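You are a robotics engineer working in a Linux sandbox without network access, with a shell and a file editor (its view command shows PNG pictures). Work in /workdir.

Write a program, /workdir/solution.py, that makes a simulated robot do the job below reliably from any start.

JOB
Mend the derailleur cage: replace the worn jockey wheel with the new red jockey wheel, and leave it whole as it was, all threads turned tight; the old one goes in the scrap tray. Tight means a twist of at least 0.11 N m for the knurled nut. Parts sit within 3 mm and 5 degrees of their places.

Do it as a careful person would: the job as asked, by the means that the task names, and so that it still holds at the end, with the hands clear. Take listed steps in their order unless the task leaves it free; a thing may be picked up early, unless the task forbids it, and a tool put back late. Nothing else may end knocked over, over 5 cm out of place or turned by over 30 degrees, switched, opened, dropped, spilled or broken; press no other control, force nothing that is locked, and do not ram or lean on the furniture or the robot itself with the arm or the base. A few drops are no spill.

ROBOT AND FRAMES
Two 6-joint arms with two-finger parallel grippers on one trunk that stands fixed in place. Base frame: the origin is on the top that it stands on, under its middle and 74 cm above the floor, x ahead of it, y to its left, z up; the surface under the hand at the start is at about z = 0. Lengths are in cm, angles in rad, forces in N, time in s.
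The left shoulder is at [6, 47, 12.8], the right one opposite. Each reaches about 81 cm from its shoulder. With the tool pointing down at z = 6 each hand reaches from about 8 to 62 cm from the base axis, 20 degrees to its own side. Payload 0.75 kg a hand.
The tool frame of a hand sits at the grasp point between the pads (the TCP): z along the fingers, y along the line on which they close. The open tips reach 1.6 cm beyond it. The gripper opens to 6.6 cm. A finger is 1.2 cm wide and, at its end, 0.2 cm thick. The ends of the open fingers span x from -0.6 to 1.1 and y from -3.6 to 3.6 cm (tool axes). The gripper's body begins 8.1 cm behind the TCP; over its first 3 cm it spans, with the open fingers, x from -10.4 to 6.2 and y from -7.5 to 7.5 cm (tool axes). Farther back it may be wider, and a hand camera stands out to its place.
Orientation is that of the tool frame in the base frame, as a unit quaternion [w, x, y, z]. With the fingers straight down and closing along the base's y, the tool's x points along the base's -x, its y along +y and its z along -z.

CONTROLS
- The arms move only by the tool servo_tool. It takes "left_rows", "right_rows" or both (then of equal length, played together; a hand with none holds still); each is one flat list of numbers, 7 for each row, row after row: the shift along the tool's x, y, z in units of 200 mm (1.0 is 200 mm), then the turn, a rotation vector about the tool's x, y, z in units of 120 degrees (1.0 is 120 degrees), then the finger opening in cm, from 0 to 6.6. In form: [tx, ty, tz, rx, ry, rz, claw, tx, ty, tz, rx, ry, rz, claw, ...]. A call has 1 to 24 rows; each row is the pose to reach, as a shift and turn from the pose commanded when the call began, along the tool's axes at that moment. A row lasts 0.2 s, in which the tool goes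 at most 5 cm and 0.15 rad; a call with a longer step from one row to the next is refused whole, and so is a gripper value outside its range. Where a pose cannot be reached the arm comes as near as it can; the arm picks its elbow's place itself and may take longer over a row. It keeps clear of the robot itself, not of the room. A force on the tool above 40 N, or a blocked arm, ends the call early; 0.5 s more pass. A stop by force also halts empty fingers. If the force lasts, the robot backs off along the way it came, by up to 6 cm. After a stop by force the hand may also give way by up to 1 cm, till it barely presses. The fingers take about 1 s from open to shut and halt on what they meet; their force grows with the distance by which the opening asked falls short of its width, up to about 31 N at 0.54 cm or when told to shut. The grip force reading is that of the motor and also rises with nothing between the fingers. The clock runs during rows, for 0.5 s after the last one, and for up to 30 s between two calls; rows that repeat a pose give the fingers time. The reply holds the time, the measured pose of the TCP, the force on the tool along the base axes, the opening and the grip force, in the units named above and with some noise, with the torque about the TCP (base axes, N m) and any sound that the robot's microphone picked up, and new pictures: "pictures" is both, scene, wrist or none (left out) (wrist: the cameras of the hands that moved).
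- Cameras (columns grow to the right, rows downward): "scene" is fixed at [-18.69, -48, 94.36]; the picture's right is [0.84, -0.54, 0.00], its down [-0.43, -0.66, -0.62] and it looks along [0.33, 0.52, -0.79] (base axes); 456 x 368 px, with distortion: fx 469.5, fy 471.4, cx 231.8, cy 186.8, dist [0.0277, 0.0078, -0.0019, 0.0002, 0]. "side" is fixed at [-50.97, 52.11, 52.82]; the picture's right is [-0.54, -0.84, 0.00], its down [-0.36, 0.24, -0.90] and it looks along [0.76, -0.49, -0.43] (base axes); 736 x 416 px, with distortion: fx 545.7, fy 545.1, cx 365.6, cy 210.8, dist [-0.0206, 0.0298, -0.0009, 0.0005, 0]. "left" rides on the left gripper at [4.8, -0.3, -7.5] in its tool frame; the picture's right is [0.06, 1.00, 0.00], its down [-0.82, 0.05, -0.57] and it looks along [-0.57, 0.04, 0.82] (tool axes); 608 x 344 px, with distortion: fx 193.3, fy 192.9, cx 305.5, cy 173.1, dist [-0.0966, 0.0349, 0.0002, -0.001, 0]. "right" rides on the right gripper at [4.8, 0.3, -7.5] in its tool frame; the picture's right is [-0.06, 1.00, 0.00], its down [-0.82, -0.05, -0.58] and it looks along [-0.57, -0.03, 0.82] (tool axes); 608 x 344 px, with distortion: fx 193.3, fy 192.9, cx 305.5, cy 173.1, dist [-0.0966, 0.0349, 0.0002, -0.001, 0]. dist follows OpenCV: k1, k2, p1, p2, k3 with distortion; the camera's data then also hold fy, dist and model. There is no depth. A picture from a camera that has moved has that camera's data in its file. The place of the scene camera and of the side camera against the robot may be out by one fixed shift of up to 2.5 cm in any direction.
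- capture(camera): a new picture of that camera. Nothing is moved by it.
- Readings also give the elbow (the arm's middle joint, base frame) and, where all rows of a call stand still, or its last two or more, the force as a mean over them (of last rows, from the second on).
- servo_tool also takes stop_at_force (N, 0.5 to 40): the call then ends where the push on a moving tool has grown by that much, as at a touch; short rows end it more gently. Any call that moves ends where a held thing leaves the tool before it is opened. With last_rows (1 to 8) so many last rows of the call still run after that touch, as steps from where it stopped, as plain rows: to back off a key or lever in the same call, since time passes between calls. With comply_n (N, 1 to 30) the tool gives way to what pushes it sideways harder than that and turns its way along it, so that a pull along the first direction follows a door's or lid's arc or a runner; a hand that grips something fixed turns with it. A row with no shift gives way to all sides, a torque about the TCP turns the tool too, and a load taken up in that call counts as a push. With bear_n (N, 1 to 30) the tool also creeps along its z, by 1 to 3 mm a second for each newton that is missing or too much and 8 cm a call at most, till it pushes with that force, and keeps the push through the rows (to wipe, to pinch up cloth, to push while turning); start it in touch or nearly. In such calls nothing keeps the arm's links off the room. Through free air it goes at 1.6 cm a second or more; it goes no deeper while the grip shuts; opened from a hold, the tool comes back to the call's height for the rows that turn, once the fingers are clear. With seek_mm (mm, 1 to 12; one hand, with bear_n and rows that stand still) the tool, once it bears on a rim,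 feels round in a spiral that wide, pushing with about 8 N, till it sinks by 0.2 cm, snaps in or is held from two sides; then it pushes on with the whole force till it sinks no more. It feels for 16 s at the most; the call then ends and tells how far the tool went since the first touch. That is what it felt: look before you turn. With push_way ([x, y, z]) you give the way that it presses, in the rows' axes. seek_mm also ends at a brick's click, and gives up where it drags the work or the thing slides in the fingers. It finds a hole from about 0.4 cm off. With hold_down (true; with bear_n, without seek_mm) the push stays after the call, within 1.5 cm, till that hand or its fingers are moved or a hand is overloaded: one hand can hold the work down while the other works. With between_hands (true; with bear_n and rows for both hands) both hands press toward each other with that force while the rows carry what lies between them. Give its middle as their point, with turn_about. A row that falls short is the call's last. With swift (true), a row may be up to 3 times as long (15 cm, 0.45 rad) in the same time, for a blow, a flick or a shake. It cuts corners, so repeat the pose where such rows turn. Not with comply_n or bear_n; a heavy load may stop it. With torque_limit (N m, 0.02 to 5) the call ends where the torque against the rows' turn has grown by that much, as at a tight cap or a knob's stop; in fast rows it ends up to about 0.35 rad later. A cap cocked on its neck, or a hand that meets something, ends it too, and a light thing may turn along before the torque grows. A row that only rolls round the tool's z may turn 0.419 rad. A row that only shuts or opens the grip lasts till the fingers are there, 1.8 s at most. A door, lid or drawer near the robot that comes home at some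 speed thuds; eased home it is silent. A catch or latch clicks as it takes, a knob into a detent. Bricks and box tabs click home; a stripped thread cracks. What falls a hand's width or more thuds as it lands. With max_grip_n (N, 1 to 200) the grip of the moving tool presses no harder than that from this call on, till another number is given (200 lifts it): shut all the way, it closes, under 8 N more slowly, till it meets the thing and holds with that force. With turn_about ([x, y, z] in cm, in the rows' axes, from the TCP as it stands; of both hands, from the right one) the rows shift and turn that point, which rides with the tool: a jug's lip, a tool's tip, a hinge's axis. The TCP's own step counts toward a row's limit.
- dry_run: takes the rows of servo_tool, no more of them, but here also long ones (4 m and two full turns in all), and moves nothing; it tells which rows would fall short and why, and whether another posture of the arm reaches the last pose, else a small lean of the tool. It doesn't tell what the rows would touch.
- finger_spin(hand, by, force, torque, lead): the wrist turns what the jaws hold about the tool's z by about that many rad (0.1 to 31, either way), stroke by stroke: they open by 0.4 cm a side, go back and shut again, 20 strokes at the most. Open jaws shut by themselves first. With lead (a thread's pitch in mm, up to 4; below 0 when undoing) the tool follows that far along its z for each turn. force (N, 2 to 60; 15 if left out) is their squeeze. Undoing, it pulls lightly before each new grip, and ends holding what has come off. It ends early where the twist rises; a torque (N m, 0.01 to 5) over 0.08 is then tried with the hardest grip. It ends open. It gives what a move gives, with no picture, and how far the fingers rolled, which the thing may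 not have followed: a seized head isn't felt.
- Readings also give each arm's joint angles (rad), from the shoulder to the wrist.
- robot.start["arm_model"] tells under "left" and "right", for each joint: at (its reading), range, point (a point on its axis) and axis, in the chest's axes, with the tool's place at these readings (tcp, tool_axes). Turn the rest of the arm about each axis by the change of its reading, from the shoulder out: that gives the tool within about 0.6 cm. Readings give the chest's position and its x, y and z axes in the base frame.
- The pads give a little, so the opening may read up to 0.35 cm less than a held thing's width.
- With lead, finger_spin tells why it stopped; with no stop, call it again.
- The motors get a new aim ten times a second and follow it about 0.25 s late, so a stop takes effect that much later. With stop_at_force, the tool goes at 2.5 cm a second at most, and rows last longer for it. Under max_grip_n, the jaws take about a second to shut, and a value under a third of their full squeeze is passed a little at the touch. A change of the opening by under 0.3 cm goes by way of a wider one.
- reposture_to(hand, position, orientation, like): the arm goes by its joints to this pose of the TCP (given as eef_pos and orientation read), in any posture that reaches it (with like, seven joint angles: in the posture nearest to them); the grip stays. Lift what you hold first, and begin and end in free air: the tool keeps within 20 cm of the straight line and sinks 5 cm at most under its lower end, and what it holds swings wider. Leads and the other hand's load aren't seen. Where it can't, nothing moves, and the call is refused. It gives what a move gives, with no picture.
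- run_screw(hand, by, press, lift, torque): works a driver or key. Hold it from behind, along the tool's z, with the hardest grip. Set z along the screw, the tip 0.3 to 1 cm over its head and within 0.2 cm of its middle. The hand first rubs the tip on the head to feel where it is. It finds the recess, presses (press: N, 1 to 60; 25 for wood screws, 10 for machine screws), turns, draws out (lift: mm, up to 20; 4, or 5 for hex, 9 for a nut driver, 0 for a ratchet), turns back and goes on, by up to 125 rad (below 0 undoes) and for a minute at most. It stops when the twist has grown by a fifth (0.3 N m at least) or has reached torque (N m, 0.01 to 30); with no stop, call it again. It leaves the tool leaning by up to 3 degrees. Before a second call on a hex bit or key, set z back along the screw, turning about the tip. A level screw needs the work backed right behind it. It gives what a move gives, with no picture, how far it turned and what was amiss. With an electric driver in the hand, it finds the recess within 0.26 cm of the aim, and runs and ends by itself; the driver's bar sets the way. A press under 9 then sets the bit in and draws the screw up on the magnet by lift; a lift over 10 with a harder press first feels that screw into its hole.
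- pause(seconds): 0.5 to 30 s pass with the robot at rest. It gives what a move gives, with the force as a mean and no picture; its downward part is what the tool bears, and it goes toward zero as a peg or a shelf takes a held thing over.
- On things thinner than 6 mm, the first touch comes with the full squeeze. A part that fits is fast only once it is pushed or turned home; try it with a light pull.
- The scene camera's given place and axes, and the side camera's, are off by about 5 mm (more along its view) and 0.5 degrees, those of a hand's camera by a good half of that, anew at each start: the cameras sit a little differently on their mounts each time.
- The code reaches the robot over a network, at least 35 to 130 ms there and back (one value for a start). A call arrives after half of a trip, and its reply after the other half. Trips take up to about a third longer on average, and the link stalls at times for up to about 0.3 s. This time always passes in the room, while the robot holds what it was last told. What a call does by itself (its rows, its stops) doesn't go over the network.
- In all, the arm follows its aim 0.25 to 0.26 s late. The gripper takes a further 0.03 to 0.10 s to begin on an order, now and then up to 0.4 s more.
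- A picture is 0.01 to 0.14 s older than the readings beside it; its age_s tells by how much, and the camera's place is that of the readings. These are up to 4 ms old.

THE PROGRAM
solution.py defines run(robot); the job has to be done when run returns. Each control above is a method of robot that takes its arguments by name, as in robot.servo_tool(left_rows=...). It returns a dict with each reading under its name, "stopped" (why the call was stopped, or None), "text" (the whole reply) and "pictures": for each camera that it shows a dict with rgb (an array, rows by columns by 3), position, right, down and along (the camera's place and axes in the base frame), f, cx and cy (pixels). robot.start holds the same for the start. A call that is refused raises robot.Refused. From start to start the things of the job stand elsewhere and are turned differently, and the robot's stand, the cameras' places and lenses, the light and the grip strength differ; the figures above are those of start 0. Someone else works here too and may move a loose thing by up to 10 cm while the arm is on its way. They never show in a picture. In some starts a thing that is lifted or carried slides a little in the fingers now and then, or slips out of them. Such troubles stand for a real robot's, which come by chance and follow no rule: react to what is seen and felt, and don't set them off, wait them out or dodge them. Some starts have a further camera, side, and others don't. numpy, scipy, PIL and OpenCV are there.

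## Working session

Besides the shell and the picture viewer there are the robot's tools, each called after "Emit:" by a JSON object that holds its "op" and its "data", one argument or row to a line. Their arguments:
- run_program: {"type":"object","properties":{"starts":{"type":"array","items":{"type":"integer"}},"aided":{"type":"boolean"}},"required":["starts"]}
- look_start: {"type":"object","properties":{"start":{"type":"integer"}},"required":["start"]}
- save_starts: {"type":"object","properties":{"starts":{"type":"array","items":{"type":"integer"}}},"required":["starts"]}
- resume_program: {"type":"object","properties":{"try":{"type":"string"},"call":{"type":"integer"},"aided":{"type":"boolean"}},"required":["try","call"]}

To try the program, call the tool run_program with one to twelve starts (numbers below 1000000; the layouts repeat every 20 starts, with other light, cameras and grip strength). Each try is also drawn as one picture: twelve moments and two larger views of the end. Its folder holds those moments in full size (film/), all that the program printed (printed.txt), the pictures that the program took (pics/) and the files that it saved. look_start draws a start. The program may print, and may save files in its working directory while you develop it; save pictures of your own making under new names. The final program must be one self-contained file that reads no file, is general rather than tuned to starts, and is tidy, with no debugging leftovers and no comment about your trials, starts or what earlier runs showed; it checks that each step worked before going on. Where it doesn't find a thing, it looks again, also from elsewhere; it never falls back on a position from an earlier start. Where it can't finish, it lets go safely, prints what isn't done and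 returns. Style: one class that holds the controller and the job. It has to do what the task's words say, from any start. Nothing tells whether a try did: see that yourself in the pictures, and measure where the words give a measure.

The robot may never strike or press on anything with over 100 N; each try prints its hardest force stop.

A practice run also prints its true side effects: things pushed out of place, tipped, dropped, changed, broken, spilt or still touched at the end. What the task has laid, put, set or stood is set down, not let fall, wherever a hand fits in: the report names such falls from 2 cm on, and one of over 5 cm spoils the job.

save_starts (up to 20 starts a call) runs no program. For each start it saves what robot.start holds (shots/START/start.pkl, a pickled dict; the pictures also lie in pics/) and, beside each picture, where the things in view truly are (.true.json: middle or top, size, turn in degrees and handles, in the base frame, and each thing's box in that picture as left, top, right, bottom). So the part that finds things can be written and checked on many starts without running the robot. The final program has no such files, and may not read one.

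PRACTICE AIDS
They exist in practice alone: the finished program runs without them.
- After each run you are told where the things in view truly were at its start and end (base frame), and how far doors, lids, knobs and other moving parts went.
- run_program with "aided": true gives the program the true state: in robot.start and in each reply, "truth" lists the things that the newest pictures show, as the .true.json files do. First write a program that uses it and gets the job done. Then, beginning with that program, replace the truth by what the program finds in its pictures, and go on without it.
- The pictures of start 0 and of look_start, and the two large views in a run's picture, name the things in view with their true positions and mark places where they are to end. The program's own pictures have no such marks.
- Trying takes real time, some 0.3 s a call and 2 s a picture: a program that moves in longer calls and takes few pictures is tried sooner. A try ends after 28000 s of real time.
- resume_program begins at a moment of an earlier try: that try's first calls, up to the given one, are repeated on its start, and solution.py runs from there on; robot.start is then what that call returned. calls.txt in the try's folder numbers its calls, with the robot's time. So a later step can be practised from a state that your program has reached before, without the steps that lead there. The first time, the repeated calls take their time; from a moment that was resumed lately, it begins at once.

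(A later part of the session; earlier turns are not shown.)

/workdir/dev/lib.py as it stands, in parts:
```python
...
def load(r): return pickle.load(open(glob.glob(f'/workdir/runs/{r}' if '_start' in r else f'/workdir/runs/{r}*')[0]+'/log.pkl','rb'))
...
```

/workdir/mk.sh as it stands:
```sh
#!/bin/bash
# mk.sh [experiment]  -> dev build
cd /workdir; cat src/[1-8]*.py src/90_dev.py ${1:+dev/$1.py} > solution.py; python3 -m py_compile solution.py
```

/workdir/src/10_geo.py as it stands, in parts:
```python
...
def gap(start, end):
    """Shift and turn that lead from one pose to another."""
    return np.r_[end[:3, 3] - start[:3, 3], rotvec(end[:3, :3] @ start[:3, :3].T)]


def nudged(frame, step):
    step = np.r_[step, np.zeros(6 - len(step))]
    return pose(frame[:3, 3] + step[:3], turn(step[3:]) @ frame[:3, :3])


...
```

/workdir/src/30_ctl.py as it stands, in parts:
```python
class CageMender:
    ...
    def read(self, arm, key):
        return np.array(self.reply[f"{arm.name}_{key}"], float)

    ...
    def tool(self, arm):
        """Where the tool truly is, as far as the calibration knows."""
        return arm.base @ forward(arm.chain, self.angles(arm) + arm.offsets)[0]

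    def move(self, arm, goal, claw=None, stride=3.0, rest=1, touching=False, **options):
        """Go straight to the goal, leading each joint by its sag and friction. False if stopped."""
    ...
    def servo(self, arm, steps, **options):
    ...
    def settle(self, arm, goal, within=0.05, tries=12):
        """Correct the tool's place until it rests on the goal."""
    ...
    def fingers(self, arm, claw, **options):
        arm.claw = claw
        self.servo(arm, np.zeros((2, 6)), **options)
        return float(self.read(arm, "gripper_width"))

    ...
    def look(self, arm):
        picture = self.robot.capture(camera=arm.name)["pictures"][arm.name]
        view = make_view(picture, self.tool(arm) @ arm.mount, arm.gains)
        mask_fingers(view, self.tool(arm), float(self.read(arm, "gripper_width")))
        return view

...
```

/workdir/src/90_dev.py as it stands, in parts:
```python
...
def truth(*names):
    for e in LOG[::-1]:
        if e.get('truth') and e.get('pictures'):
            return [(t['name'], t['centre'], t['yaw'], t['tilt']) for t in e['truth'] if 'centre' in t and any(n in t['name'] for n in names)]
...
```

```bash
cd /workdir && cat src/90_dev.py dev/lib.py dev/sub.py v/m.py
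```

```text
# ======== development wrapper
import pickle, time, traceback
np.set_printoptions(precision=2, suppress=True, linewidth=220)
LOG = []
def out(*a): print(*a, file=open('out.txt', 'a'))
class Proxy:
    def __init__(s, r): s._r = r; s.start = r.start; s.Refused = r.Refused; s.job = None; LOG.append(dict(r.start, tag='start', fn='start'))
    def __getattr__(s, n):
        f = getattr(s._r, n)
        def call(**k):
            o = f(**k); st = [x.name for x in traceback.extract_stack()[:-1]]; st = st[len(st) - st[::-1].index('run'):]
            e = dict(o, tag='/'.join(x for x in st if x not in ('servo', 'experiment')), fn=n, args=k); LOG.append(e); j = s.job
            h = k.get('hand') or k.get('camera') or ('left' if 'left_rows' in k else 'right' if 'right_rows' in k else s.h); s.h = h
            if j and h in ('left', 'right'):
                a = getattr(j, h); old = j.reply
                if 't' in o and h + '_eef_pos' in o: j.reply = o
                T = j.tool(a); e.update(load=a.load and a.load.name, hold=a.hold, tool=T, camera=T @ a.mount, gains=a.gains, hand=h, lag=a.lag.copy(), q=j.angles(a), w=float(j.read(a, 'gripper_width')))
                if n != 'capture':
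                    extra = [l for l in o['text'].split('\n') if not l.startswith(('left', 'right', 'chest', 't:'))]
                    out(len(LOG) - 1, e['tag'][-40:], h[0], o.get('t'), T[:3, 3], 'tilt', np.degrees(T[:2, 2]).round(1), 'yaw %.0f' % np.degrees(yaw_of(T)), 'F', j.read(a, 'contact_force'), 'Mz', j.read(a, 'moment')[2],
                        'w', e['w'], 'g', j.read(a, 'gripper_force'), {x: y for x, y in k.items() if 'rows' not in x} or '', *[x[:110] for x in extra])
                else: out(len(LOG) - 1, 'PIC', e['tag'][-40:])
                j.reply = old
            return o
        return call
def truth(*names):
    for e in LOG[::-1]:
        if e.get('truth') and e.get('pictures'):
            return [(t['name'], t['centre'], t['yaw'], t['tilt']) for t in e['truth'] if 'centre' in t and any(n in t['name'] for n in names)]
def true_hold(j, a):
    o = np.array([12, round(inv(j.right.base)[1, 3] / 5) * 5, 0]); T = j.tool(a); p = a.load; key = p.name.split()[-1]
    c = [t for t in LOG[-1].get('truth') or [] if key in t['name'] and 'centre' in t and norm(t['centre'] - o - T[:3, 3]) < 3]
    return ('true', carry(inv(T), c[0]['centre'] - o - UP * (p.height if p.round else 1.3) / 2) - a.hold[:3, 3], c[0]['tilt']) if c else ''
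def run(robot):
    p = Proxy(robot); t0 = time.process_time()
    try:
        p.job = j = CageMender(p)
        experiment(j) if 'experiment' in globals() else j.run()
    except Exception:
        traceback.print_exc(); out(traceback.format_exc())
    finally:
        print('calls', len(LOG), 'pics', sum(bool(e.get('pictures')) for e in LOG), 'cpu %.0f' % (time.process_time() - t0))
        pickle.dump(LOG, open('log.pkl', 'wb'))
import pickle,glob,sys
exec(''.join(open(f).read() for f in sorted(glob.glob('/workdir/src/[1-8]*.py'))))
np.set_printoptions(precision=2,suppress=True,linewidth=200)
def load(r): return pickle.load(open(glob.glob(f'/workdir/runs/{r}' if '_start' in r else f'/workdir/runs/{r}*')[0]+'/log.pkl','rb'))
def V(e): return make_view(e['pictures'][e['hand']],e['camera'],e['gains'])
def plan(e,c,reach,S=380,grid=.5,gain=1.3):
    v=V(e); P,C,_=plan_view(v,np.array(c,float),reach,2*reach/(S-1)); im=np.clip(C[:S,:S,::-1]*gain,0,255).astype('u1').copy()
    for a in np.arange(-int(reach/grid),int(reach/grid)+1)*grid:
        k=int(round((a/reach+1)/2*(S-1))); l=6 if abs(a-round(a))<1e-6 else 3
        cv2.line(im,(k,S//2-l),(k,S//2+l),(0,255,255)); cv2.line(im,(S//2-l,k),(S//2+l,k),(0,255,255))
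    return im
def grid(ims,cols,f='a'):
    ims=list(ims)
    while len(ims)%cols: ims.append(ims[0]*0)
    cv2.imwrite(f'/workdir/v/{f}.png',np.vstack([np.hstack(ims[i:i+cols]) for i in range(0,len(ims),cols)]))
def overlay(v,fit,S=300,text='',pad=12):
    d=fit.drawn; d=d[in_frame(v,d,-20)]; c=(d.max(0)+d.min(0))/2; r=np.ptp(d,axis=0).max()/2+pad; k=S/2/r
    im=cv2.warpAffine(np.clip(v.image[...,::-1]*1.3,0,255).astype('u1'),np.array([[k,0,S/2-k*c[0]],[0,k,S/2-k*c[1]]]),(S,S),flags=cv2.INTER_CUBIC)
    for p,f,u in zip(fit.drawn,fit.fits,fit.usable): cv2.circle(im,tuple(((p-c)*k+S/2).round().astype(int).tolist()),1,(255,255,0) if f else (255,0,255) if u else (0,0,0),-1)
    cv2.putText(im,text,(3,12),0,.4,(0,255,255)); return im
def V(e):
    v=make_view(e['pictures'][e['hand']],e['camera'],e['gains']); mask_fingers(v,e['tool'],e['w']); return v
def sub(f,a,b):
    f='/workdir/src/'+f; s=open(f).read(); assert s.count(a)==1,(s.count(a),a); open(f,'w').write(s.replace(a,b))
import sys,pickle,cv2,numpy as np,glob
# usage: m.py run cols scale x0,y0,x1,y1 idx...
run,cols,sc,box=sys.argv[1:5]; idx=[int(a) for a in sys.argv[5:]]
L=pickle.load(open(glob.glob(f'/workdir/runs/{run}' if '_start' in run else f'/workdir/runs/{run}*')[0]+'/log.pkl','rb')); cols=int(cols); sc=float(sc)
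if not idx: idx=[i for i,e in enumerate(L) if i and e.get('pictures')]
ims=[]
for i in idx:
    while not L[i].get('pictures'): i-=1
    im=list(L[i]['pictures'].values())[0]['rgb'][...,::-1]
    if box!='-':
        x0,y0,x1,y1=map(int,box.split(',')); im=im[y0:y1,x0:x1]
    im=cv2.resize(im,None,fx=sc,fy=sc,interpolation=cv2.INTER_CUBIC)
    if ims: im=cv2.resize(im,ims[0].shape[1::-1])
    cv2.putText(im,f"{i} {L[i]['tag'][-30:]}",(3,14),0,0.45,(0,255,255),1); ims.append(im)
while len(ims)%cols: ims.append(ims[0]*0)
cv2.imwrite('/workdir/v/a.png',np.vstack([np.hstack(ims[i:i+cols]) for i in range(0,len(ims),cols)]))
```

```bash
cd /workdir && ls runs | tail -12; awk '$1>=118 && $1<=145' runs/013_start3/out.txt | cut -c1-330; echo ------; awk '$1>=245 && $1<=266' runs/013_start5/out.txt | cut -c1-330
```

```text
007_start221
008_start0
009_start0
010_start0
011_start0
012_start0
013_start1
013_start15
013_start2
013_start3
013_start5
013_start6
118 attempt/put_aside/take_off/unscrew/roll r 159.5 [ 0.02 -4.11  9.56] tilt [ 0.1 -0.1] yaw 0 F [-1.5 -0.7 -1.8] Mz 0.05 w 2.96 g 0.0 
119 put_aside/take_off/unscrew/grip_nut/move r 160.5 [-0.1  -4.18  9.48] tilt [-0.3 -0. ] yaw -0 F [ 0.7  3.4 -0.1] Mz 0.04 w 2.96 g 0.0 
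120 de/take_off/unscrew/grip_nut/settle/move r 161.5 [-0.05 -4.23  9.5 ] tilt [-0.2 -0. ] yaw -0 F [1.  3.8 0.1] Mz 0.03 w 2.96 g 0.0 
121 _aside/take_off/unscrew/grip_nut/fingers r 162.6 [-0.02 -4.27  9.48] tilt [-0.1 -0.2] yaw -0 F [ 0.3  4.4 -0.3] Mz -0.06 w 1.77 g 20.7 
122 attempt/put_aside/take_off/unscrew/roll r 164.8 [-0.   -4.29  9.53] tilt [0.  0.1] yaw 179 F [0.3 3.7 0.8] Mz -0.04 w 1.77 g 20.7 
123 put_aside/take_off/unscrew/comes_up/move r 165.7 [ 0.01 -4.25  9.67] tilt [ 0.  -0.1] yaw 180 F [-0.9  0.7 -8.6] Mz -0.08 w 1.79 g 21.6 
124 put_aside/take_off/unscrew/comes_up/move r 166.7 [ 0.01 -4.25  9.67] tilt [0.  0.1] yaw 179 F [-0.6  2.2  3.1] Mz 0.02 w 1.79 g 21.2 
125 tempt/put_aside/take_off/unscrew/fingers r 167.9 [ 0.07 -4.28  9.68] tilt [0.  0.2] yaw 179 F [0.7 2.6 0.5] Mz 0.05 w 2.98 g 0.1 
126 attempt/put_aside/take_off/unscrew/roll r 170.0 [ 0.07 -4.42  9.62] tilt [ 0.1 -0.2] yaw 0 F [-0.4  1.3 -0.1] Mz 0.04 w 2.98 g 0.1 
127 put_aside/take_off/unscrew/grip_nut/move r 171.0 [ 0.1  -4.12  9.75] tilt [0.  0.1] yaw -0 F [ 0.2 -3.3 -0.6] Mz 0.06 w 2.98 g 0.0 
128 de/take_off/unscrew/grip_nut/settle/move r 171.9 [ 0.01 -4.05  9.66] tilt [-0.2  0.1] yaw -0 F [-0.2 -0.4  0.3] Mz -0.05 w 2.98 g 0.0 
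129 de/take_off/unscrew/grip_nut/settle/move r 172.9 [-0.04 -4.02  9.6 ] tilt [0.  0.2] yaw -0 F [ 2.5  3.  -0.6] Mz -0.06 w 2.98 g 0.1 
130 de/take_off/unscrew/grip_nut/settle/move r 173.9 [ 0.03 -4.3   9.49] tilt [ 0.  -0.1] yaw 0 F [-0.1  3.4 -0.1] Mz -0.05 w 2.98 g 0.0 
131 de/take_off/unscrew/grip_nut/settle/move r 174.8 [ 0.04 -4.28  9.52] tilt [0.1 0.1] yaw 0 F [-0.2  1.  -0.3] Mz 0.06 w 2.98 g 0.0 
132 _aside/take_off/unscrew/grip_nut/fingers r 176.0 [ 0.04 -4.28  9.52] tilt [0.1 0.1] yaw 0 F [ 0.   0.4 -0.9] Mz 0.04 w 1.79 g 21.3 
133 attempt/put_aside/take_off/unscrew/roll r 178.1 [-0.06 -4.27  9.55] tilt [ 0. -0.] yaw 179 F [-1.1 -2.1  0.1] Mz -0.08 w 1.77 g 21.3 
134 put_aside/take_off/unscrew/comes_up/move r 179.1 [-0.05 -4.27  9.56] tilt [ 0.1 -0. ] yaw 180 F [ 0.6  2.  -5.1] Mz 0.0 w 1.77 g 20.8 
135 put_aside/take_off/unscrew/comes_up/move r 180.1 [-0.05 -4.26  9.75] tilt [ 0.  -0.2] yaw 180 F [ -1.    3.3 -12.7] Mz 0.03 w 1.79 g 21.0 
136 attempt/put_aside/take_off/lift/move r 181.6 [-0.04 -4.24 10.21] tilt [-0.1 -0.6] yaw 180 F [ -0.2   1.4 -12.7] Mz 0.01 w 1.79 g 20.8 
137 attempt/put_aside/take_off/lift/move r 183.1 [ 0.01 -4.13 11.28] tilt [ 0.2 -0.3] yaw 180 F [-0.1  0.8 -0.1] Mz -0.04 w 0.0 g 16.6  stopped in row 4 (right hand): the held thing left the tool; the commanded pose is now the measured one
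138 PIC attempt/recover/look
139 attempt/recover/fingers r 184.3 [ 0.01 -4.14 11.27] tilt [ 0.2 -0.3] yaw 180 F [ 0.5  1.3 -0.2] Mz -0.01 w 1.29 g 0.0 
140 attempt/recover/move r 185.3 [ 0.02 -4.11 11.45] tilt [ 0.  -0.5] yaw 180 F [ 0.3 -0.8 -0.9] Mz -0.02 w 1.29 g 0.1 
141 PIC attempt/recover/look
142 attempt/recover/step_back/travel/move l 186.5 [ 3.55 26.63 19.8 ] tilt [0.1 0.8] yaw -58 F [-0.7  2.2 -1.6] Mz -0.05 w 6.59 g 0.2 
143 de/take_off/locate/look_down/travel/move r 191.9 [ 1.4  -4.12 11.62] tilt [0. 0.] yaw 20 F [-0.9 -1.4  0.1] Mz 0.04 w 6.57 g 0.0 
144 de/take_off/locate/look_down/travel/move r 193.2 [ 1.57 -4.06 11.51] tilt [0.1 0.1] yaw 0 F [-1.4 -1.6  0.4] Mz 0.05 w 6.57 g 0.1 
145 de/take_off/locate/look_down/travel/move r 194.4 [ 1.53 -4.15 11.52] tilt [ 0.1 -0.1] yaw -0 F [1.  0.3 0.2] Mz 0.02 w 6.57 g 0.0 
------
245 put_aside/take_off/unscrew/grip_nut/move r 341.6 [0.11 4.16 9.63] tilt [-0.  0.] yaw -0 F [-0.1 -4.  -1. ] Mz -0.04 w 3.0 g 0.0  stops so far: 2
246 de/take_off/unscrew/grip_nut/settle/move r 342.6 [-0.07  4.27  9.41] tilt [-0.  -0.1] yaw -0 F [-0.1 -3.7 -0.2] Mz 0.04 w 3.0 g 0.1  stops so far: 2
247 de/take_off/unscrew/grip_nut/settle/move r 343.6 [-0.06  4.17  9.45] tilt [ 0.  -0.4] yaw 0 F [ 0.2  2.5 -0.8] Mz -0.01 w 3.0 g 0.0  stops so far: 2
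248 de/take_off/unscrew/grip_nut/settle/move r 344.6 [-0.06  4.2   9.45] tilt [-0.  -0.2] yaw 0 F [-0.1  3.4 -1. ] Mz 0.06 w 3.0 g 0.1  stops so far: 2
249 de/take_off/unscrew/grip_nut/settle/move r 345.7 [-0.1   4.29  9.57] tilt [-0.   0.4] yaw -0 F [-0.1  3.2 -0.4] Mz 0.05 w 3.0 g 0.1  stops so far: 2
250 de/take_off/unscrew/grip_nut/settle/move r 346.7 [-0.06  4.16  9.64] tilt [-0.1  0.2] yaw -0 F [ 0.2 -0.6 -0.8] Mz -0.06 w 3.0 g 0.0  stops so far: 2
251 de/take_off/unscrew/grip_nut/settle/move r 347.7 [0.03 4.17 9.67] tilt [-0.   0.3] yaw -0 F [-1.  -1.7 -0.6] Mz -0.05 w 3.0 g 0.1  stops so far: 2
252 de/take_off/unscrew/grip_nut/settle/move r 348.7 [0.03 4.16 9.66] tilt [-0.  -0.1] yaw 0 F [-0.1 -4.2  0.1] Mz -0.01 w 3.0 g 0.2  stops so far: 2
253 de/take_off/unscrew/grip_nut/settle/move r 349.7 [0.04 4.26 9.64] tilt [-0.   0.2] yaw 0 F [ 0.1 -1.1  1.8] Mz 0.01 w 3.0 g 0.1  stops so far: 2
254 de/take_off/unscrew/grip_nut/settle/move r 350.7 [0.07 4.2  9.44] tilt [ 0.1 -0.2] yaw 0 F [ 0.1 -0.8  0.2] Mz 0.05 w 3.0 g 0.3  stops so far: 2
255 de/take_off/unscrew/grip_nut/settle/move r 351.7 [0.02 4.21 9.42] tilt [-0.  -0.2] yaw -0 F [ 0.2  3.4 -0.3] Mz 0.02 w 3.0 g 0.1  stops so far: 2
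256 de/take_off/unscrew/grip_nut/settle/move r 352.7 [0.   4.19 9.46] tilt [-0.1 -0.2] yaw -0 F [ 1.   2.3 -0.5] Mz 0.06 w 3.0 g 0.1  stops so far: 2
257 _aside/take_off/unscrew/grip_nut/fingers r 354.1 [0.01 4.19 9.43] tilt [-0.  -0.1] yaw -0 F [1.  3.4 0. ] Mz 0.03 w 1.8 g 21.7  stops so far: 2
258 attempt/put_aside/take_off/unscrew/roll r 356.3 [-0.07  4.17  9.46] tilt [-0.  -0.1] yaw 179 F [1.1 2.  0.3] Mz -0.08 w 1.8 g 21.8  stops so far: 2
259 put_aside/take_off/unscrew/comes_up/move r 357.3 [-0.07  4.16  9.66] tilt [ 0.  -0.3] yaw 180 F [  0.2   0.5 -11.8] Mz -0.03 w 1.8 g 21.4  stops so far: 2
260 attempt/put_aside/take_off/lift/move r 358.9 [-0.07  4.19 10.12] tilt [-0.1 -0.7] yaw 180 F [ -0.1   0.5 -12. ] Mz -0.06 w 1.8 g 21.9  stops so far: 2
261 attempt/put_aside/take_off/lift/move r 360.4 [-0.03  4.27 11.15] tilt [ 0.1 -0.3] yaw 180 F [-0.6  1.9  1. ] Mz 0.03 w 0.0 g 17.2  stops so far: 2 stopped in row 4 (right hand): the held thing left the tool; the commanded pose is now the measured one
262 PIC attempt/recover/look
263 attempt/recover/fingers r 361.7 [-0.03  4.27 11.14] tilt [ 0.1 -0.3] yaw 180 F [-0.8  1.4  0.6] Mz 0.0 w 1.29 g 0.0  stops so far: 2
264 attempt/recover/move r 362.7 [-0.08  4.15 11.42] tilt [-0.1 -0.8] yaw 180 F [-0.4 -1.5 -1. ] Mz 0.0 w 1.29 g 0.1  stops so far: 2
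265 PIC attempt/recover/look
266 attempt/recover/step_back/travel/move l 364.0 [ 3.68 31.54 20.09] tilt [-0.6  0.5] yaw -58 F [ 0.5 -0.1 -0.3] Mz -0.05 w 6.6 g 0.1  stops so far: 2
```

```bash
cd /workdir && awk '$1>=350 && $1<=385' runs/013_start1/out.txt | cut -c1-250; echo ------; awk '$1>=470 && $1<=490' runs/013_start6/out.txt | cut -c1-250
```

```text
350 side/parking_place/look_down/travel/move r 475.1 [  4.08 -17.07  18.13] tilt [-0.2 -0.2] yaw 90 F [-0.9 -2.2 -0.9] Mz 0.0 w 6.59 g 0.0 
351 side/parking_place/look_down/travel/move r 476.3 [  4.07 -16.86  18.19] tilt [0.2 0.5] yaw 90 F [2.2 1.9 1.7] Mz 0.0 w 6.59 g 0.1 
352 PIC t/put_aside/parking_place/look_down/look
353 attempt/put_aside/take_off/travel/move r 480.1 [ 0.01 -4.29 11.57] tilt [-0.3  0.1] yaw -0 F [-0.6 -3.7 -1.2] Mz 0.05 w 3.4 g 0.1 
354 attempt/put_aside/take_off/travel/move r 481.4 [-0.01 -4.23 11.49] tilt [0. 0.] yaw -0 F [-0.3 -3.7 -0.2] Mz 0.02 w 3.4 g 0.0 
355 PIC attempt/put_aside/take_off/look
356 empt/put_aside/take_off/grip/travel/move r 482.9 [ 0.05 -4.07  9.54] tilt [0.2 0.1] yaw 0 F [0.3 0.2 2.1] Mz 0.0 w 3.4 g 0.2 
357 empt/put_aside/take_off/grip/settle/move r 484.0 [ 0.01 -4.17  9.27] tilt [0.  0.1] yaw 0 F [0.  0.3 0.7] Mz -0.02 w 3.4 g 0.1 
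358 attempt/put_aside/take_off/grip/move r 485.4 [-0.03 -4.2   7.87] tilt [ 0.1 -0. ] yaw 0 F [0.5 0.3 1.5] Mz 0.01 w 3.4 g 0.0 
359 empt/put_aside/take_off/grip/settle/move r 486.4 [-0.02 -4.18  7.84] tilt [ 0.1 -0. ] yaw 0 F [0.  3.  1.3] Mz -0.06 w 3.4 g 0.0 
360 empt/put_aside/take_off/grip/settle/move r 487.4 [-0.07 -4.22  7.83] tilt [-0.2 -0.2] yaw 0 F [ 0.2  3.1 -0.7] Mz -0.06 w 3.4 g 0.1 
361 empt/put_aside/take_off/grip/settle/move r 488.4 [-0.01 -4.29  7.85] tilt [-0.3 -0.3] yaw 0 F [-0.7  0.2 -0.3] Mz -0.03 w 3.4 g 0.1 
362 empt/put_aside/take_off/grip/settle/move r 489.5 [ 0.08 -4.21  7.83] tilt [ 0.1 -0. ] yaw 0 F [ 0.4  1.2 -1.1] Mz 0.05 w 3.4 g 0.0 
363 empt/put_aside/take_off/grip/settle/move r 490.5 [-0.02 -4.18  7.89] tilt [ 0.1 -0. ] yaw 0 F [ 0.9 -0.4 -1.5] Mz 0.02 w 3.4 g 0.0 
364 attempt/put_aside/take_off/grip/fingers r 491.7 [-0.04 -4.17  7.95] tilt [ 0.1 -0. ] yaw 0 F [0.7 0.3 0.6] Mz 0.0 w 2.49 g 26.5 
365 PIC attempt/recover/look
366 attempt/recover/fingers r 493.1 [-0.04 -4.17  7.98] tilt [ 0.1 -0. ] yaw 0 F [ 0.7  0.7 -0.7] Mz 0.04 w 3.78 g 0.0 
367 attempt/recover/move r 495.5 [-0.07 -4.35 11.26] tilt [ 0. -0.] yaw -0 F [ 0.2 -0.8 -3.3] Mz 0.03 w 3.78 g 0.0 
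368 PIC attempt/recover/look
369 attempt/recover/step_back/travel/move l 496.8 [ 2.84 26.39 20.07] tilt [-0.6  0.1] yaw -59 F [ 0.5 -0.3 -1.3] Mz 0.02 w 6.59 g 0.1 
370 side/parking_place/look_down/travel/move r 500.5 [  4.02 -17.03  18.35] tilt [0.2 0.4] yaw 90 F [1.1 2.9 0.6] Mz -0.01 w 6.57 g 0.1 
371 side/parking_place/look_down/travel/move r 501.7 [  4.08 -17.18  18.02] tilt [-0.2 -0.2] yaw 90 F [-0.2  0.9  1.1] Mz -0.02 w 6.57 g 0.2 
372 PIC t/put_aside/parking_place/look_down/look
373 attempt/put_aside/take_off/travel/move r 505.5 [ 0.02 -4.34 11.4 ] tilt [ 0. -0.] yaw -0 F [ 0.2 -4.1 -0.6] Mz 0.03 w 3.38 g 0.1 
374 attempt/put_aside/take_off/travel/move r 506.7 [ 0.05 -4.04 11.55] tilt [0.1 0.1] yaw -0 F [ 0.3 -3.6 -1.2] Mz 0.02 w 3.38 g 0.1 
375 PIC attempt/put_aside/take_off/look
376 empt/put_aside/take_off/grip/travel/move r 508.4 [-0.02 -4.03  9.44] tilt [-0.1  0.1] yaw -0 F [-0.9  1.   1.5] Mz -0.04 w 3.38 g 0.1 
377 empt/put_aside/take_off/grip/settle/move r 509.4 [-0.05 -4.08  9.32] tilt [-0.1  0.1] yaw 0 F [0.7 1.3 0.1] Mz -0.01 w 3.38 g 0.1 
378 attempt/put_aside/take_off/grip/move r 510.8 [-0.02 -4.24  7.84] tilt [-0.  -0.5] yaw -0 F [-0.1  0.   1.3] Mz 0.03 w 3.38 g 0.0 
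379 empt/put_aside/take_off/grip/settle/move r 511.8 [ 0.04 -4.23  7.7 ] tilt [ 0.1 -0.3] yaw -0 F [0.4 2.8 0.9] Mz 0.01 w 3.38 g 0.0 
380 empt/put_aside/take_off/grip/settle/move r 512.9 [ 0.02 -4.18  7.84] tilt [0.1 0.2] yaw -0 F [ 0.2  3.2 -0.3] Mz -0.01 w 3.38 g 0.0 
381 empt/put_aside/take_off/grip/settle/move r 513.9 [ 0.01 -4.38  7.85] tilt [ 0.1 -0.4] yaw 0 F [ 0.5 -1.1 -1.9] Mz -0.04 w 3.38 g 0.1 
382 empt/put_aside/take_off/grip/settle/move r 514.9 [-0.09 -4.22  7.92] tilt [-0.2 -0.1] yaw 0 F [-0.6 -0.9 -1.2] Mz -0.04 w 3.38 g 0.1 
383 empt/put_aside/take_off/grip/settle/move r 516.0 [ 0.06 -4.04  8.07] tilt [-0.1  0.6] yaw 0 F [ 0.2  0.8 -2. ] Mz 0.03 w 3.38 g 0.1 
384 empt/put_aside/take_off/grip/settle/move r 517.1 [ 0.05 -4.16  8.07] tilt [-0.   0.3] yaw -0 F [-0.7 -1.6  0.2] Mz 0.02 w 3.38 g 0.1 
385 empt/put_aside/take_off/grip/settle/move r 518.1 [ 0.02 -4.28  7.98] tilt [-0.  -0.2] yaw -0 F [-0.3 -4.   0.5] Mz 0.03 w 3.38 g 0.0 
------
470 t_on/take_off/locate/examine/travel/move r 620.1 [12.29 -3.18 11.5 ] tilt [ 0.  -0.1] yaw 95 F [2.5 4.6 0.6] Mz -0.02 w 4.69 g 0.1 
471 t_on/take_off/locate/examine/travel/move r 622.1 [12.49 -3.25  4.79] tilt [0.1 0. ] yaw 95 F [-1.1  0.   1. ] Mz 0.0 w 4.69 g 0.1 
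472 PIC empt/put_on/take_off/locate/examine/look
473 attempt/put_on/take_off/grip/travel/move r 623.5 [12.5  -3.27  3.14] tilt [0.  0.1] yaw 95 F [-0.9  1.   0.8] Mz 0.03 w 4.0 g 0.1 
474 attempt/put_on/take_off/grip/move r 624.9 [12.55 -3.23  1.82] tilt [0.  0.1] yaw 95 F [-0.8  0.3  6.4] Mz 0.02 w 3.98 g 0.2 
475 attempt/put_on/take_off/grip/settle/move r 625.9 [12.55 -3.24  1.83] tilt [0.  0.1] yaw 95 F [-1.  -2.3  7.8] Mz -0.08 w 3.98 g 0.1 
476 attempt/put_on/take_off/grip/settle/move r 626.9 [12.55 -3.25  1.83] tilt [0.  0.1] yaw 95 F [-1.3 -3.1 10.3] Mz -0.16 w 3.98 g 0.1 
477 attempt/put_on/take_off/grip/settle/move r 627.9 [12.55 -3.25  1.83] tilt [0.  0.1] yaw 95 F [-0.4 -1.6 11. ] Mz 0.03 w 3.98 g 0.1 
478 attempt/put_on/take_off/grip/fingers r 629.2 [12.78 -3.22  1.79] tilt [0.2 0.4] yaw 95 F [ 0.3 -0.6  9.5] Mz 0.04 w 2.55 g 33.2 
479 attempt/put_on/take_off/lift/move r 630.8 [12.62 -3.46  2.02] tilt [-0.3 -0.4] yaw 95 F [-0.1 -0.9 -2.4] Mz 0.03 w 2.55 g 33.0 
480 PIC attempt/recover/look
481 attempt/recover/move r 635.5 [12.45 -3.57 10.76] tilt [-0.8 -0.9] yaw 95 F [ 0.8  1.  -0.8] Mz 0.06 w 2.55 g 33.3 
482 PIC attempt/recover/look
483 over/parking_place/look_down/travel/move r 636.6 [12.47 -3.57 11.47] tilt [-0.8 -0.9] yaw 95 F [-0.7 -0.7 -1.8] Mz 0.0 w 2.55 g 33.3 
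484 over/parking_place/look_down/travel/move r 638.6 [  4.21 -17.43  18.39] tilt [0.  0.1] yaw 90 F [ 1.6  2.7 -0.4] Mz 0.02 w 2.55 g 32.7 
485 over/parking_place/look_down/travel/move r 639.7 [  3.89 -17.39  18.02] tilt [0.2 0. ] yaw 90 F [ 0.5 -0.4  0.8] Mz 0.01 w 2.55 g 32.9 
486 PIC mpt/recover/parking_place/look_down/look
487 attempt/recover/set_down/travel/move r 641.4 [  5.67 -17.37  11.39] tilt [ 0.2 -0.2] yaw 67 F [-0.6 -0.2  0. ] Mz 0.06 w 2.55 g 33.6 
488 attempt/recover/set_down/travel/move r 643.2 [  6.01 -17.58   5.55] tilt [0.2 0. ] yaw 67 F [-0.7 -0.2  1.4] Mz -0.03 w 2.55 g 32.8 
489 attempt/recover/set_down/move r 645.5 [  6.03 -17.64   2.02] tilt [0.1 0. ] yaw 67 F [ 0.6 -0.6  0.9] Mz 0.0 w 2.55 g 33.3 {'stop_at_force': 14}
490 attempt/recover/set_down/settle/move r 646.4 [  6.02 -17.64   1.97] tilt [ 0.3 -0. ] yaw 67 F [-0.4  1.   0.3] Mz 0.04 w 2.55 g 32.6 
```

```bash
cd /workdir && ls dev; cat dev/x7.py 2>/dev/null | head -60; python3 - <<'E'
exec(open('dev/lib.py').read())
for r in sorted(glob.glob('runs/*')):
    try: L=pickle.load(open(r+'/log.pkl','rb'))
    except Exception as e: continue
    g=[float(e['right_gripper_force']) for e in L if 'right_gripper_force' in e and 1.6<float(e['right_gripper_width'])<1.9]
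    gl=[float(e['left_gripper_force']) for e in L if 'left_gripper_force' in e and 5<float(e['left_gripper_width'])<5.5]
    if g: print(r,np.median(g), np.median(gl) if gl else '')
L=load('013_start3')
for t in L[0]['truth']: print(t)
print([k for k in L[0]])
print(L[0]['text'][:1500])
E
```

```text
Ed.pkl
a1.py
a2.py
a3.py
a4.py
a5.py
a6.py
a7.py
a8.py
a9.py
base.py
cal.pkl
e1.py
e2.py
e3.py
kin.py
lib.py
sub.py
t1.py
t2.py
vis.py
x1.py
x2.py
x3.py
x4.py
runs/008_start0 31.0 
runs/009_start0 31.0 
runs/010_start0 31.0 30.85
runs/011_start0 31.0 
runs/012_start0 31.0 
runs/013_start1 25.9 25.9
runs/013_start15 27.0 26.85
runs/013_start2 33.0 33.0
runs/013_start3 21.0 
runs/013_start5 21.9 
runs/013_start6 33.0 33.1
{'name': 'red jockey wheel', 'centre': [12.0, 4.2, 5.4], 'size': [5.4, 5.4, 0.8], 'yaw': -90.0, 'tilt': 0, 'foot_top_z': [5.0, 5.8]}
{'name': 'bearing seal', 'centre': [12.0, 4.2, 6.0], 'size': [2.7, 2.7, 0.4], 'yaw': -90.0, 'tilt': 0, 'foot_top_z': [5.8, 6.2]}
{'name': 'red jockey wheel', 'centre': [11.3, -20.3, 2.2], 'size': [5.4, 5.4, 0.8], 'yaw': -113.0, 'tilt': 0, 'foot_top_z': [1.8, 2.6]}
{'name': 'bearing seal', 'centre': [12.0, -4.2, 6.0], 'size': [2.7, 2.7, 0.4], 'yaw': -90.0, 'tilt': 0, 'foot_top_z': [5.8, 6.2]}
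{'name': 'dust cover', 'centre': [12.0, -4.2, 6.4], 'size': [2.1, 2.1, 0.4], 'yaw': -90.0, 'tilt': 0, 'foot_top_z': [6.2, 6.7]}
{'name': 'cage plate', 'centre': [12.0, 0.0, 7.3], 'size': [11.3, 2.9, 1.3], 'yaw': -90.0, 'tilt': 0, 'foot_top_z': [6.7, 8.0]}
{'name': 'knurled nut', 'centre': [12.0, 4.2, 7.7], 'size': [1.9, 1.9, 1.1], 'yaw': -90.0, 'tilt': 0, 'foot_top_z': [7.1, 8.2]}
{'name': 'knurled nut', 'centre': [12.0, -4.2, 7.7], 'size': [1.9, 1.9, 1.1], 'yaw': -90.0, 'tilt': 0, 'foot_top_z': [7.1, 8.2]}
{'name': 'worn jockey wheel', 'centre': [12.0, -4.2, 5.4], 'size': [5.4, 5.4, 0.8], 'yaw': -90.0, 'tilt': 0, 'foot_top_z': [5.0, 5.8]}
{'name': 'scrap tray', 'top': [12.0, 28.0, 0.4], 'size': [12.4, 9.4], 'yaw': -90.0}
{'name': 'leaflet', 'centre': [42.4, -11.7, 13.3], 'size': [42.0, 19.3, 26.5], 'yaw': -106.0, 'tilt': 0, 'foot_top_z': [0.0, 26.5]}
{'name': 'wheel rest', 'centre': [11.3, -20.3, 0.9], 'size': [9.0, 7.5, 1.8], 'yaw': -113.0, 'tilt': 0, 'foot_top_z': [0.0, 1.8]}
{'name': 'scrap tray', 'centre': [12.0, 28.0, 1.5], 'size': [13.0, 10.0, 3.0], 'yaw': -90.0, 'tilt': 0, 'foot_top_z': [0.0, 3.0]}
{'name': 'oil can', 'centre': [49.8, 43.1, 9.3], 'size': [18.6, 7.8, 18.6], 'yaw': -104.0, 'tilt': 0, 'foot_top_z': [0.0, 18.6], 'handles': [[47.6, 34.2, 6.0]]}
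['stopped', 'text', 't', 'left_eef_pos', 'left_orientation', 'left_contact_force', 'left_moment', 'left_gripper_width', 'left_gripper_force', 'left_joint angles', 'left_elbow', 'right_eef_pos', 'right_orientation', 'right_contact_force', 'right_moment', 'right_gripper_width', 'right_gripper_force', 'right_joint angles', 'right_elbow', 'chest position', 'chest axes', 'truth', 'pictures', 'arm_model', 'tag', 'fn']
t: 0.0
left_eef_pos: [28.4, 21.25, 31.81]
left_orientation: [-0.006, 0.002, 1.0, 0.006]
left_contact_force: [-0.3, -0.4, -0.5]
left_moment: [-0.01, 0.01, 0.01]
left_gripper_width: 6.59
left_gripper_force: 0.0
left_joint angles: [0.853, -0.003, 0.0, 1.271, 0.002, 1.892, 0.85]
left_elbow: [9.82, 42.59, 42.79]
right_eef_pos: [28.61, -3.14, 24.02]
right_orientation: [-0.006, -0.004, 1.0, -0.011]
right_contact_force: [-0.5, -0.3, 0.5]
right_moment: [0.0, -0.01, 0.0]
right_gripper_width: 6.59
right_gripper_force: 0.1
right_joint angles: [1.094, 0.572, 0.0, 0.688, 0.002, 1.908, 1.086]
right_elbow: [15.79, -28.1, 34.8]
chest position: [0.0, -0.02, 12.79]
chest axes: [[1.0, 0.0004, 0.0], [-0.0004, 1.0, 0.0], [0.0, 0.0, 1.0]]
```

```bash
cd /workdir && awk '$1>=40 && $1<=75' runs/013_start3/out.txt | cut -c1-200; cat dev/x4.py
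```

```text
40 get_ready/step_back/travel/move r 53.3 [  3.11 -26.81  20.2 ] tilt [ 0.6 -0.3] yaw 58 F [0.  1.2 1. ] Mz -0.05 w 6.59 g 0.2 
41 t/put_aside/take_off/unscrew/travel/move r 55.9 [-0.08 -4.47 11.21] tilt [-0.  -0.1] yaw 0 F [-0.1 -2.7 -0.6] Mz 0.08 w 3.0 g 0.1 
42 t/put_aside/take_off/unscrew/travel/move r 57.1 [-0.02 -4.06 11.55] tilt [ 0. -0.] yaw 0 F [-0.2 -2.4 -2. ] Mz 0.09 w 3.0 g 0.0 
43 PIC attempt/put_aside/take_off/unscrew/look
44 put_aside/take_off/unscrew/grip_nut/move r 59.1 [ 0.07 -4.08  9.12] tilt [-0.1  0.1] yaw -0 F [0.2 0.1 0.3] Mz 0.02 w 3.0 g 0.1 
45 de/take_off/unscrew/grip_nut/settle/move r 60.1 [ 0.08 -4.2   8.91] tilt [ 0.  -0.2] yaw -0 F [1.3 2.5 1. ] Mz 0.0 w 3.0 g 0.1 
46 de/take_off/unscrew/grip_nut/settle/move r 61.1 [-0.   -4.23  8.88] tilt [ 0.  -0.2] yaw -0 F [ 0.5  2.5 -0.5] Mz -0.03 w 3.0 g 0.1 
47 de/take_off/unscrew/grip_nut/settle/move r 62.0 [-0.03 -4.26  8.91] tilt [ 0.  -0.3] yaw 0 F [-0.6 -0.2 -1. ] Mz -0.04 w 3.0 g 0.0 
48 de/take_off/unscrew/grip_nut/settle/move r 63.0 [-0.03 -4.18  9.  ] tilt [ 0.  -0.1] yaw 0 F [-0.1  0.4 -1.3] Mz 0.04 w 3.0 g 0.0 
49 _aside/take_off/unscrew/grip_nut/fingers r 64.1 [-0.08 -4.23  9.01] tilt [-0.3 -0. ] yaw -0 F [-0.5  0.3 -1.2] Mz -0.01 w 1.79 g 21.0 
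50 attempt/put_aside/take_off/unscrew/roll r 66.3 [ 0.68 -4.28  9.09] tilt [0.4 0.1] yaw 179 F [ 3.   4.5 -8.2] Mz -0.09 w 1.61 g 21.1 
51 tempt/put_aside/take_off/unscrew/fingers r 67.5 [ 0.16 -4.25  9.3 ] tilt [0.  0.2] yaw 179 F [ 0.6  0.7 -1.3] Mz -0.03 w 3.0 g 0.0 
52 attempt/put_aside/take_off/unscrew/roll r 69.6 [ 0.09 -4.17  9.43] tilt [0.  0.3] yaw 0 F [ 0.1 -1.2 -1.4] Mz 0.04 w 3.0 g 0.0 
53 put_aside/take_off/unscrew/grip_nut/move r 70.6 [-0.2  -4.12  8.83] tilt [-0.2 -0.2] yaw -0 F [ 0.1 -0.4  1. ] Mz 0.05 w 3.0 g 0.1 
54 de/take_off/unscrew/grip_nut/settle/move r 71.5 [-0.16 -4.32  8.86] tilt [-0.1 -0.4] yaw -0 F [ 0.6  4.9 -0.4] Mz -0.02 w 3.0 g 0.1 
55 de/take_off/unscrew/grip_nut/settle/move r 72.5 [-0.01 -4.35  9.01] tilt [ 0.1 -0.3] yaw 0 F [-0.8  1.3 -1.3] Mz -0.08 w 3.0 g 0.1 
56 de/take_off/unscrew/grip_nut/settle/move r 73.5 [-0.   -4.28  9.08] tilt [-0.2 -0. ] yaw -0 F [-0.7 -0.4 -1.4] Mz 0.0 w 3.0 g 0.0 
57 _aside/take_off/unscrew/grip_nut/fingers r 74.6 [ 0.04 -4.24  9.1 ] tilt [ 0.  -0.1] yaw -0 F [-0.7  0.6  0.4] Mz -0.03 w 1.79 g 21.5 
58 attempt/put_aside/take_off/unscrew/roll r 76.9 [-0.06 -4.26  9.15] tilt [-0.3 -0. ] yaw 179 F [-0.8 -1.2 -3.1] Mz -0.04 w 1.79 g 20.6 
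59 tempt/put_aside/take_off/unscrew/fingers r 78.0 [-0.02 -4.21  9.17] tilt [-0.2  0.1] yaw 180 F [ 0.2  0.9 -1.4] Mz 0.0 w 2.98 g 0.1 
60 attempt/put_aside/take_off/unscrew/roll r 80.2 [ 0.1  -4.19  9.31] tilt [-0.2  0. ] yaw 1 F [-0.5 -1.3 -2. ] Mz 0.04 w 2.98 g 0.1 
61 put_aside/take_off/unscrew/grip_nut/move r 81.1 [-0.04 -4.11  9.26] tilt [0.1 0.3] yaw -0 F [0.  2.  1.6] Mz 0.06 w 2.98 g 0.1 
62 de/take_off/unscrew/grip_nut/settle/move r 82.1 [ 0.03 -4.27  9.11] tilt [-0.2  0.1] yaw -0 F [-1.2  0.1  1.2] Mz -0.06 w 2.98 g 0.1 
63 _aside/take_off/unscrew/grip_nut/fingers r 83.2 [ 0.09 -4.24  9.11] tilt [0.  0.1] yaw -0 F [0.4 0.9 4.7] Mz -0.02 w 1.79 g 21.4 
64 attempt/put_aside/take_off/unscrew/roll r 85.4 [-0.09 -4.24  9.13] tilt [-0.2  0.1] yaw 179 F [-0.6 -0.1  1.9] Mz -0.05 w 1.79 g 21.0 
65 tempt/put_aside/take_off/unscrew/fingers r 87.0 [-0.05 -4.3   9.06] tilt [-0.2 -0. ] yaw 179 F [0.1 0.6 1. ] Mz -0.02 w 2.98 g 0.2 
66 attempt/put_aside/take_off/unscrew/roll r 89.1 [ 0.05 -4.37  8.99] tilt [ 0.  -0.3] yaw 0 F [0.8 1.2 1.3] Mz 0.04 w 2.98 g 0.1 
67 put_aside/take_off/unscrew/grip_nut/move r 90.1 [-0.06 -4.24  9.24] tilt [-0.3 -0.2] yaw -0 F [ 0.4 -2.5 -0.3] Mz 0.02 w 2.98 g 0.0 
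68 _aside/take_off/unscrew/grip_nut/fingers r 91.4 [-0.06 -4.25  9.24] tilt [-0.3 -0.3] yaw -0 F [-0.8 -3.9 -0.7] Mz 0.04 w 1.79 g 21.1 
69 attempt/put_aside/take_off/unscrew/roll r 93.8 [ 0.05 -4.26  9.26] tilt [ 0.  -0.3] yaw 179 F [ 0.9 -1.4  1.6] Mz -0.03 w 1.79 g 20.8 
70 tempt/put_aside/take_off/unscrew/fingers r 95.0 [-0.02 -4.07  9.25] tilt [-0.2  0.2] yaw 179 F [ 0.  -0.1  0. ] Mz 0.0 w 2.98 g 0.0 
71 attempt/put_aside/take_off/unscrew/roll r 97.1 [-0.04 -4.15  9.27] tilt [-0.1 -0. ] yaw 0 F [-0.8 -0.9 -0.7] Mz 0.01 w 2.98 g 0.1 
72 put_aside/take_off/unscrew/grip_nut/move r 98.0 [-0.08 -4.24  9.1 ] tilt [-0.2 -0. ] yaw -0 F [1.1 2.5 0.3] Mz 0.02 w 2.98 g 0.1 
73 de/take_off/unscrew/grip_nut/settle/move r 99.0 [ 0.   -4.26  9.13] tilt [ 0.  -0.3] yaw -0 F [1.  1.7 0. ] Mz 0.01 w 2.98 g 0.0 
74 de/take_off/unscrew/grip_nut/settle/move r 100.0 [ 0.06 -4.22  9.36] tilt [0.1 0.1] yaw -0 F [-0.7  0.8 -0.9] Mz 0.0 w 2.98 g 0.1 
75 de/take_off/unscrew/grip_nut/settle/move r 100.9 [-0.04 -4.16  9.36] tilt [-0.1  0.3] yaw -0 F [-0.3 -1.5 -0.6] Mz -0.05 w 2.98 g 0.1 
def experiment(j):
    a = j.right; a.claw = 0; G = j.tool(a)
    q = lambda: round(j.angles(a)[5], 3)
    def tr(): j.look(a); return truth('nut')[0][2]
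    def regrip(y):
        j.fingers(a, 3); H = nudged(G, [0, 0, 0, *(G[:3, 2] * y)]); j.move(a, H); j.settle(a, H); j.fingers(a, 0)
    def back():
        regrip(2); o = []
        for k in range(16): j.servo(a, np.array([[0, 0, 0, 0, 0, -0.015]])); o.append('%.2f/%d' % (j.read(a, 'moment')[2], tr()))
        for k in range(6): j.roll(a, 0.1, pace=.05); o.append('%.2f/%d' % (j.read(a, 'moment')[2], tr()))
        out('back', *o)
    def fwd(n, step, pace):
        regrip(1); o = []
        for k in range(n): j.roll(a, -step, pace=pace); o.append('%.2f/%d' % (j.read(a, 'moment')[2], tr()))
        out('fwd', step, pace, *o, gap(G, j.tool(a))[:3])
    j.roll(a, -0.7); fwd(14, 0.015, .05); back()
    fwd(10, .1, .05); back()
    fwd(3, .3, .3); back()
    regrip(1); j.fingers(a, 3)
    j.reply = j.robot.finger_spin(hand='right', by=3, lead=1, torque=0.16, force=31); out('spin', tr()); back()
```

```bash
cd /workdir && cat > dev/x5.py <<'E'
def experiment(j):
    a = j.right; a.claw = 0; G = j.tool(a)
    def tr(): j.look(a); return truth('nut')[0][2]
    def regrip(y):
        j.fingers(a, 3); H = nudged(G, [0, 0, 0, *(G[:3, 2] * y)]); j.move(a, H); j.settle(a, H); j.fingers(a, 0)
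    def steps(name, n, step):
        o = []; q0 = j.read(a, 'joint angles')[6]
        for k in range(n):
            j.servo(a, np.array([[0, 0, 0, 0, 0, -step]]))
            o.append('%.2f/%d' % (j.read(a, 'moment')[2], round(1000 * (j.read(a, 'joint angles')[6] - q0 + step * (k + 1)))))
        print(name, step, *o, tr(), gap(G, j.tool(a))[:3])
    def wait(n):
        o = []
        for k in range(n): j.reply = j.robot.pause(seconds=1); o.append('%.2f/%.3f' % (j.read(a, 'moment')[2], j.read(a, 'joint angles')[6]))
        print('wait', *o)
    print(tr())
    steps('tighten', 12, -0.01); wait(6); steps('tighten', 6, -0.04); wait(6)
    regrip(0); steps('loosen', 12, 0.01); wait(6); steps('loosen', 6, 0.04); wait(6)
    regrip(0); steps('loosen', 3, 0.15); wait(3)
    regrip(0); steps('loosen', 2, 0.4); wait(3)
    j.fingers(a, 3); steps('free', 12, -0.01); wait(6); steps('free', 12, 0.01); wait(6)
    print(j.reply['text'])
E
./mk.sh x5
```

```text
(no output)
```

Emit:
{"op": "resume_program", "data": {
  "try": "013_start3",
  "call": 49,
  "aided": true
}}

```text
start 3: the program ran to its end; ended at 216 s after 153 calls; force stops 0; side effects: none; picture: runs/014_start3/film.png
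truly, at the start (base frame, cm): red jockey wheel middle [12.0, 4.2, 5.4], turned -90.0 degrees; bearing seal middle [12.0, 4.2, 6.0], turned -90.0 degrees; red jockey wheel middle [11.3, -20.3, 2.2], turned -113.0 degrees; bearing seal middle [12.0, -4.2, 6.0], turned -90.0 degrees; dust cover middle [12.0, -4.2, 6.4], turned -90.0 degrees; cage plate middle [12.0, 0.0, 7.3], turned -90.0 degrees; knurled nut middle [12.0, 4.2, 7.7], turned -90.0 degrees; knurled nut middle [12.0, -4.2, 7.7], turned -90.0 degrees; worn jockey wheel middle [12.0, -4.2, 5.4], turned -90.0 degrees; scrap tray top [12.0, 28.0, 0.4], turned -90.0 degrees; leaflet middle [42.4, -11.7, 13.3], turned -106.0 degrees; wheel rest middle [11.3, -20.3, 0.9], turned -113.0 degrees; scrap tray middle [12.0, 28.0, 1.5], turned -90.0 degrees; oil can middle [49.8, 43.1, 9.3], turned -104.0 degrees
truly, at the end (base frame, cm): red jockey wheel middle [12.0, 4.2, 5.4], turned -90.0 degrees; bearing seal middle [12.0, 4.2, 6.0], turned -90.0 degrees; red jockey wheel middle [11.3, -20.3, 2.2], turned -113.0 degrees; bearing seal middle [12.0, -4.2, 6.0], turned -90.0 degrees; dust cover middle [12.0, -4.2, 6.4], turned -90.0 degrees; cage plate middle [12.0, 0.0, 7.3], turned -90.0 degrees; knurled nut middle [12.0, 4.2, 7.7], turned -90.0 degrees; knurled nut middle [12.0, -4.2, 7.7], turned -90.0 degrees; worn jockey wheel middle [12.0, -4.2, 5.4], turned -90.0 degrees; scrap tray top [12.0, 28.0, 0.4], turned -90.0 degrees; wheel rest middle [11.3, -20.3, 0.9], turned -113.0 degrees; scrap tray middle [12.0, 28.0, 1.5], turned -90.0 degrees; leaflet middle [42.4, -11.7, 13.3], turned -106.0 degrees; oil can middle [49.8, 43.1, 9.3], turned -104.0 degrees
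-90.0
tighten -0.01 0.08/-8 0.10/-11 0.13/-5 0.06/-7 0.10/-8 0.17/-9 0.10/-9 0.11/-7 0.12/-10 0.13/-11 0.14/-10 0.18/-12 -90.0 [0.01 0.   0.05]
wait 0.14/1.553 0.07/1.553 0.05/1.553 0.04/1.553 0.08/1.553 0.04/1.553
tighten -0.04 0.14/-6 0.15/-1 0.14/1 0.17/-3 0.19/-2 0.20/-2 -90.0 [-0.11  0.05  0.11]
wait 0.12/1.794 0.09/1.794 0.10/1.794 0.09/1.794 0.07/1.796 0.05/1.796
loosen 0.01 -0.18/3 -0.14/4 -0.11/11 -0.17/5 -0.14/11 -0.17/6 -0.12/12 -0.19/5 -0.18/13 -0.16/6 -0.18/12 -0.13/3 -90.0 [-0.14 -0.05 -0.03]
wait -0.10/1.321 -0.06/1.319 -0.08/1.319 -0.05/1.319 -0.04/1.319 -0.09/1.319
loosen 0.04 -0.14/9 -0.13/11 -0.16/4 -0.17/7 -0.22/10 -0.20/5 -90.0 [-0.14 -0.08  0.  ]
wait -0.10/1.082 -0.11/1.080 -0.05/1.080 -0.07/1.080 -0.08/1.080 -0.08/1.079
loosen 0.15 -0.15/9 -0.15/3 -0.13/5 -90.0 [ 0.07 -0.01 -0.1 ]
wait -0.07/0.990 -0.04/0.990 -0.08/0.990
loosen 0.4 -0.21/23 -0.20/21 -90.0 [-0.36 -0.41  0.05]
wait -0.13/0.654 -0.12/0.654 -0.09/0.654
free -0.01 -0.06/-10 0.05/-19 0.08/-15 0.04/-16 0.04/-21 0.06/-20 0.06/-21 0.07/-17 0.01/-19 0.06/-22 0.07/-16 0.08/-17 -90.0 [0.09 0.18 0.15]
wait 0.05/0.757 0.05/0.757 0.10/0.757 0.08/0.757 0.03/0.757 0.06/0.757
free 0.01 0.04/10 -0.03/20 -0.03/17 -0.05/13 -0.03/14 -0.03/17 -0.05/15 -0.09/12 -0.05/19 -0.02/17 -0.06/13 -0.05/11 -90.0 [0.06 0.11 0.14]
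wait -0.01/0.648 -0.01/0.648 -0.02/0.648 -0.02/0.648 -0.03/0.648 -0.02/0.646
t: 216.2
left_eef_pos: [15.09, 26.91, 20.05]
left_orientation: [-0.015, 0.485, 0.874, -0.02]
left_contact_force: [-0.2, 0.2, 0.3]
left_mean force: [0.31, 0.03, 0.04]
left_moment: [-0.01, 0.03, 0.0]
left_gripper_width: 6.59
left_gripper_force: 0.0
left_joint angles: [1.101, -0.456, 0.0, 2.105, 0.051, 1.496, 0.084]
left_elbow: [2.4, 54.0, 42.39]
right_eef_pos: [12.35, -4.71, 9.4]
right_orientation: [-0.026, -0.36, 0.932, 0.001]
right_contact_force: [-0.8, 0.4, 0.0]
right_mean force: [-0.1, -0.08, 0.01]
right_moment: [-0.04, -0.01, -0.02]
right_gripper_width: 2.96
right_gripper_force: 0.1
right_joint angles: [1.4, 0.318, 0.0, 1.597, 0.049, 1.253, 0.646]
right_elbow: [8.6, -32.21, 39.4]
chest position: [0.0, -0.02, 12.79]
chest axes: [[1.0, 0.0, 0.0], [0.0, 1.0, 0.0], [0.0, 0.0, 1.0]]
calls 154 pics 11 cpu 1
```

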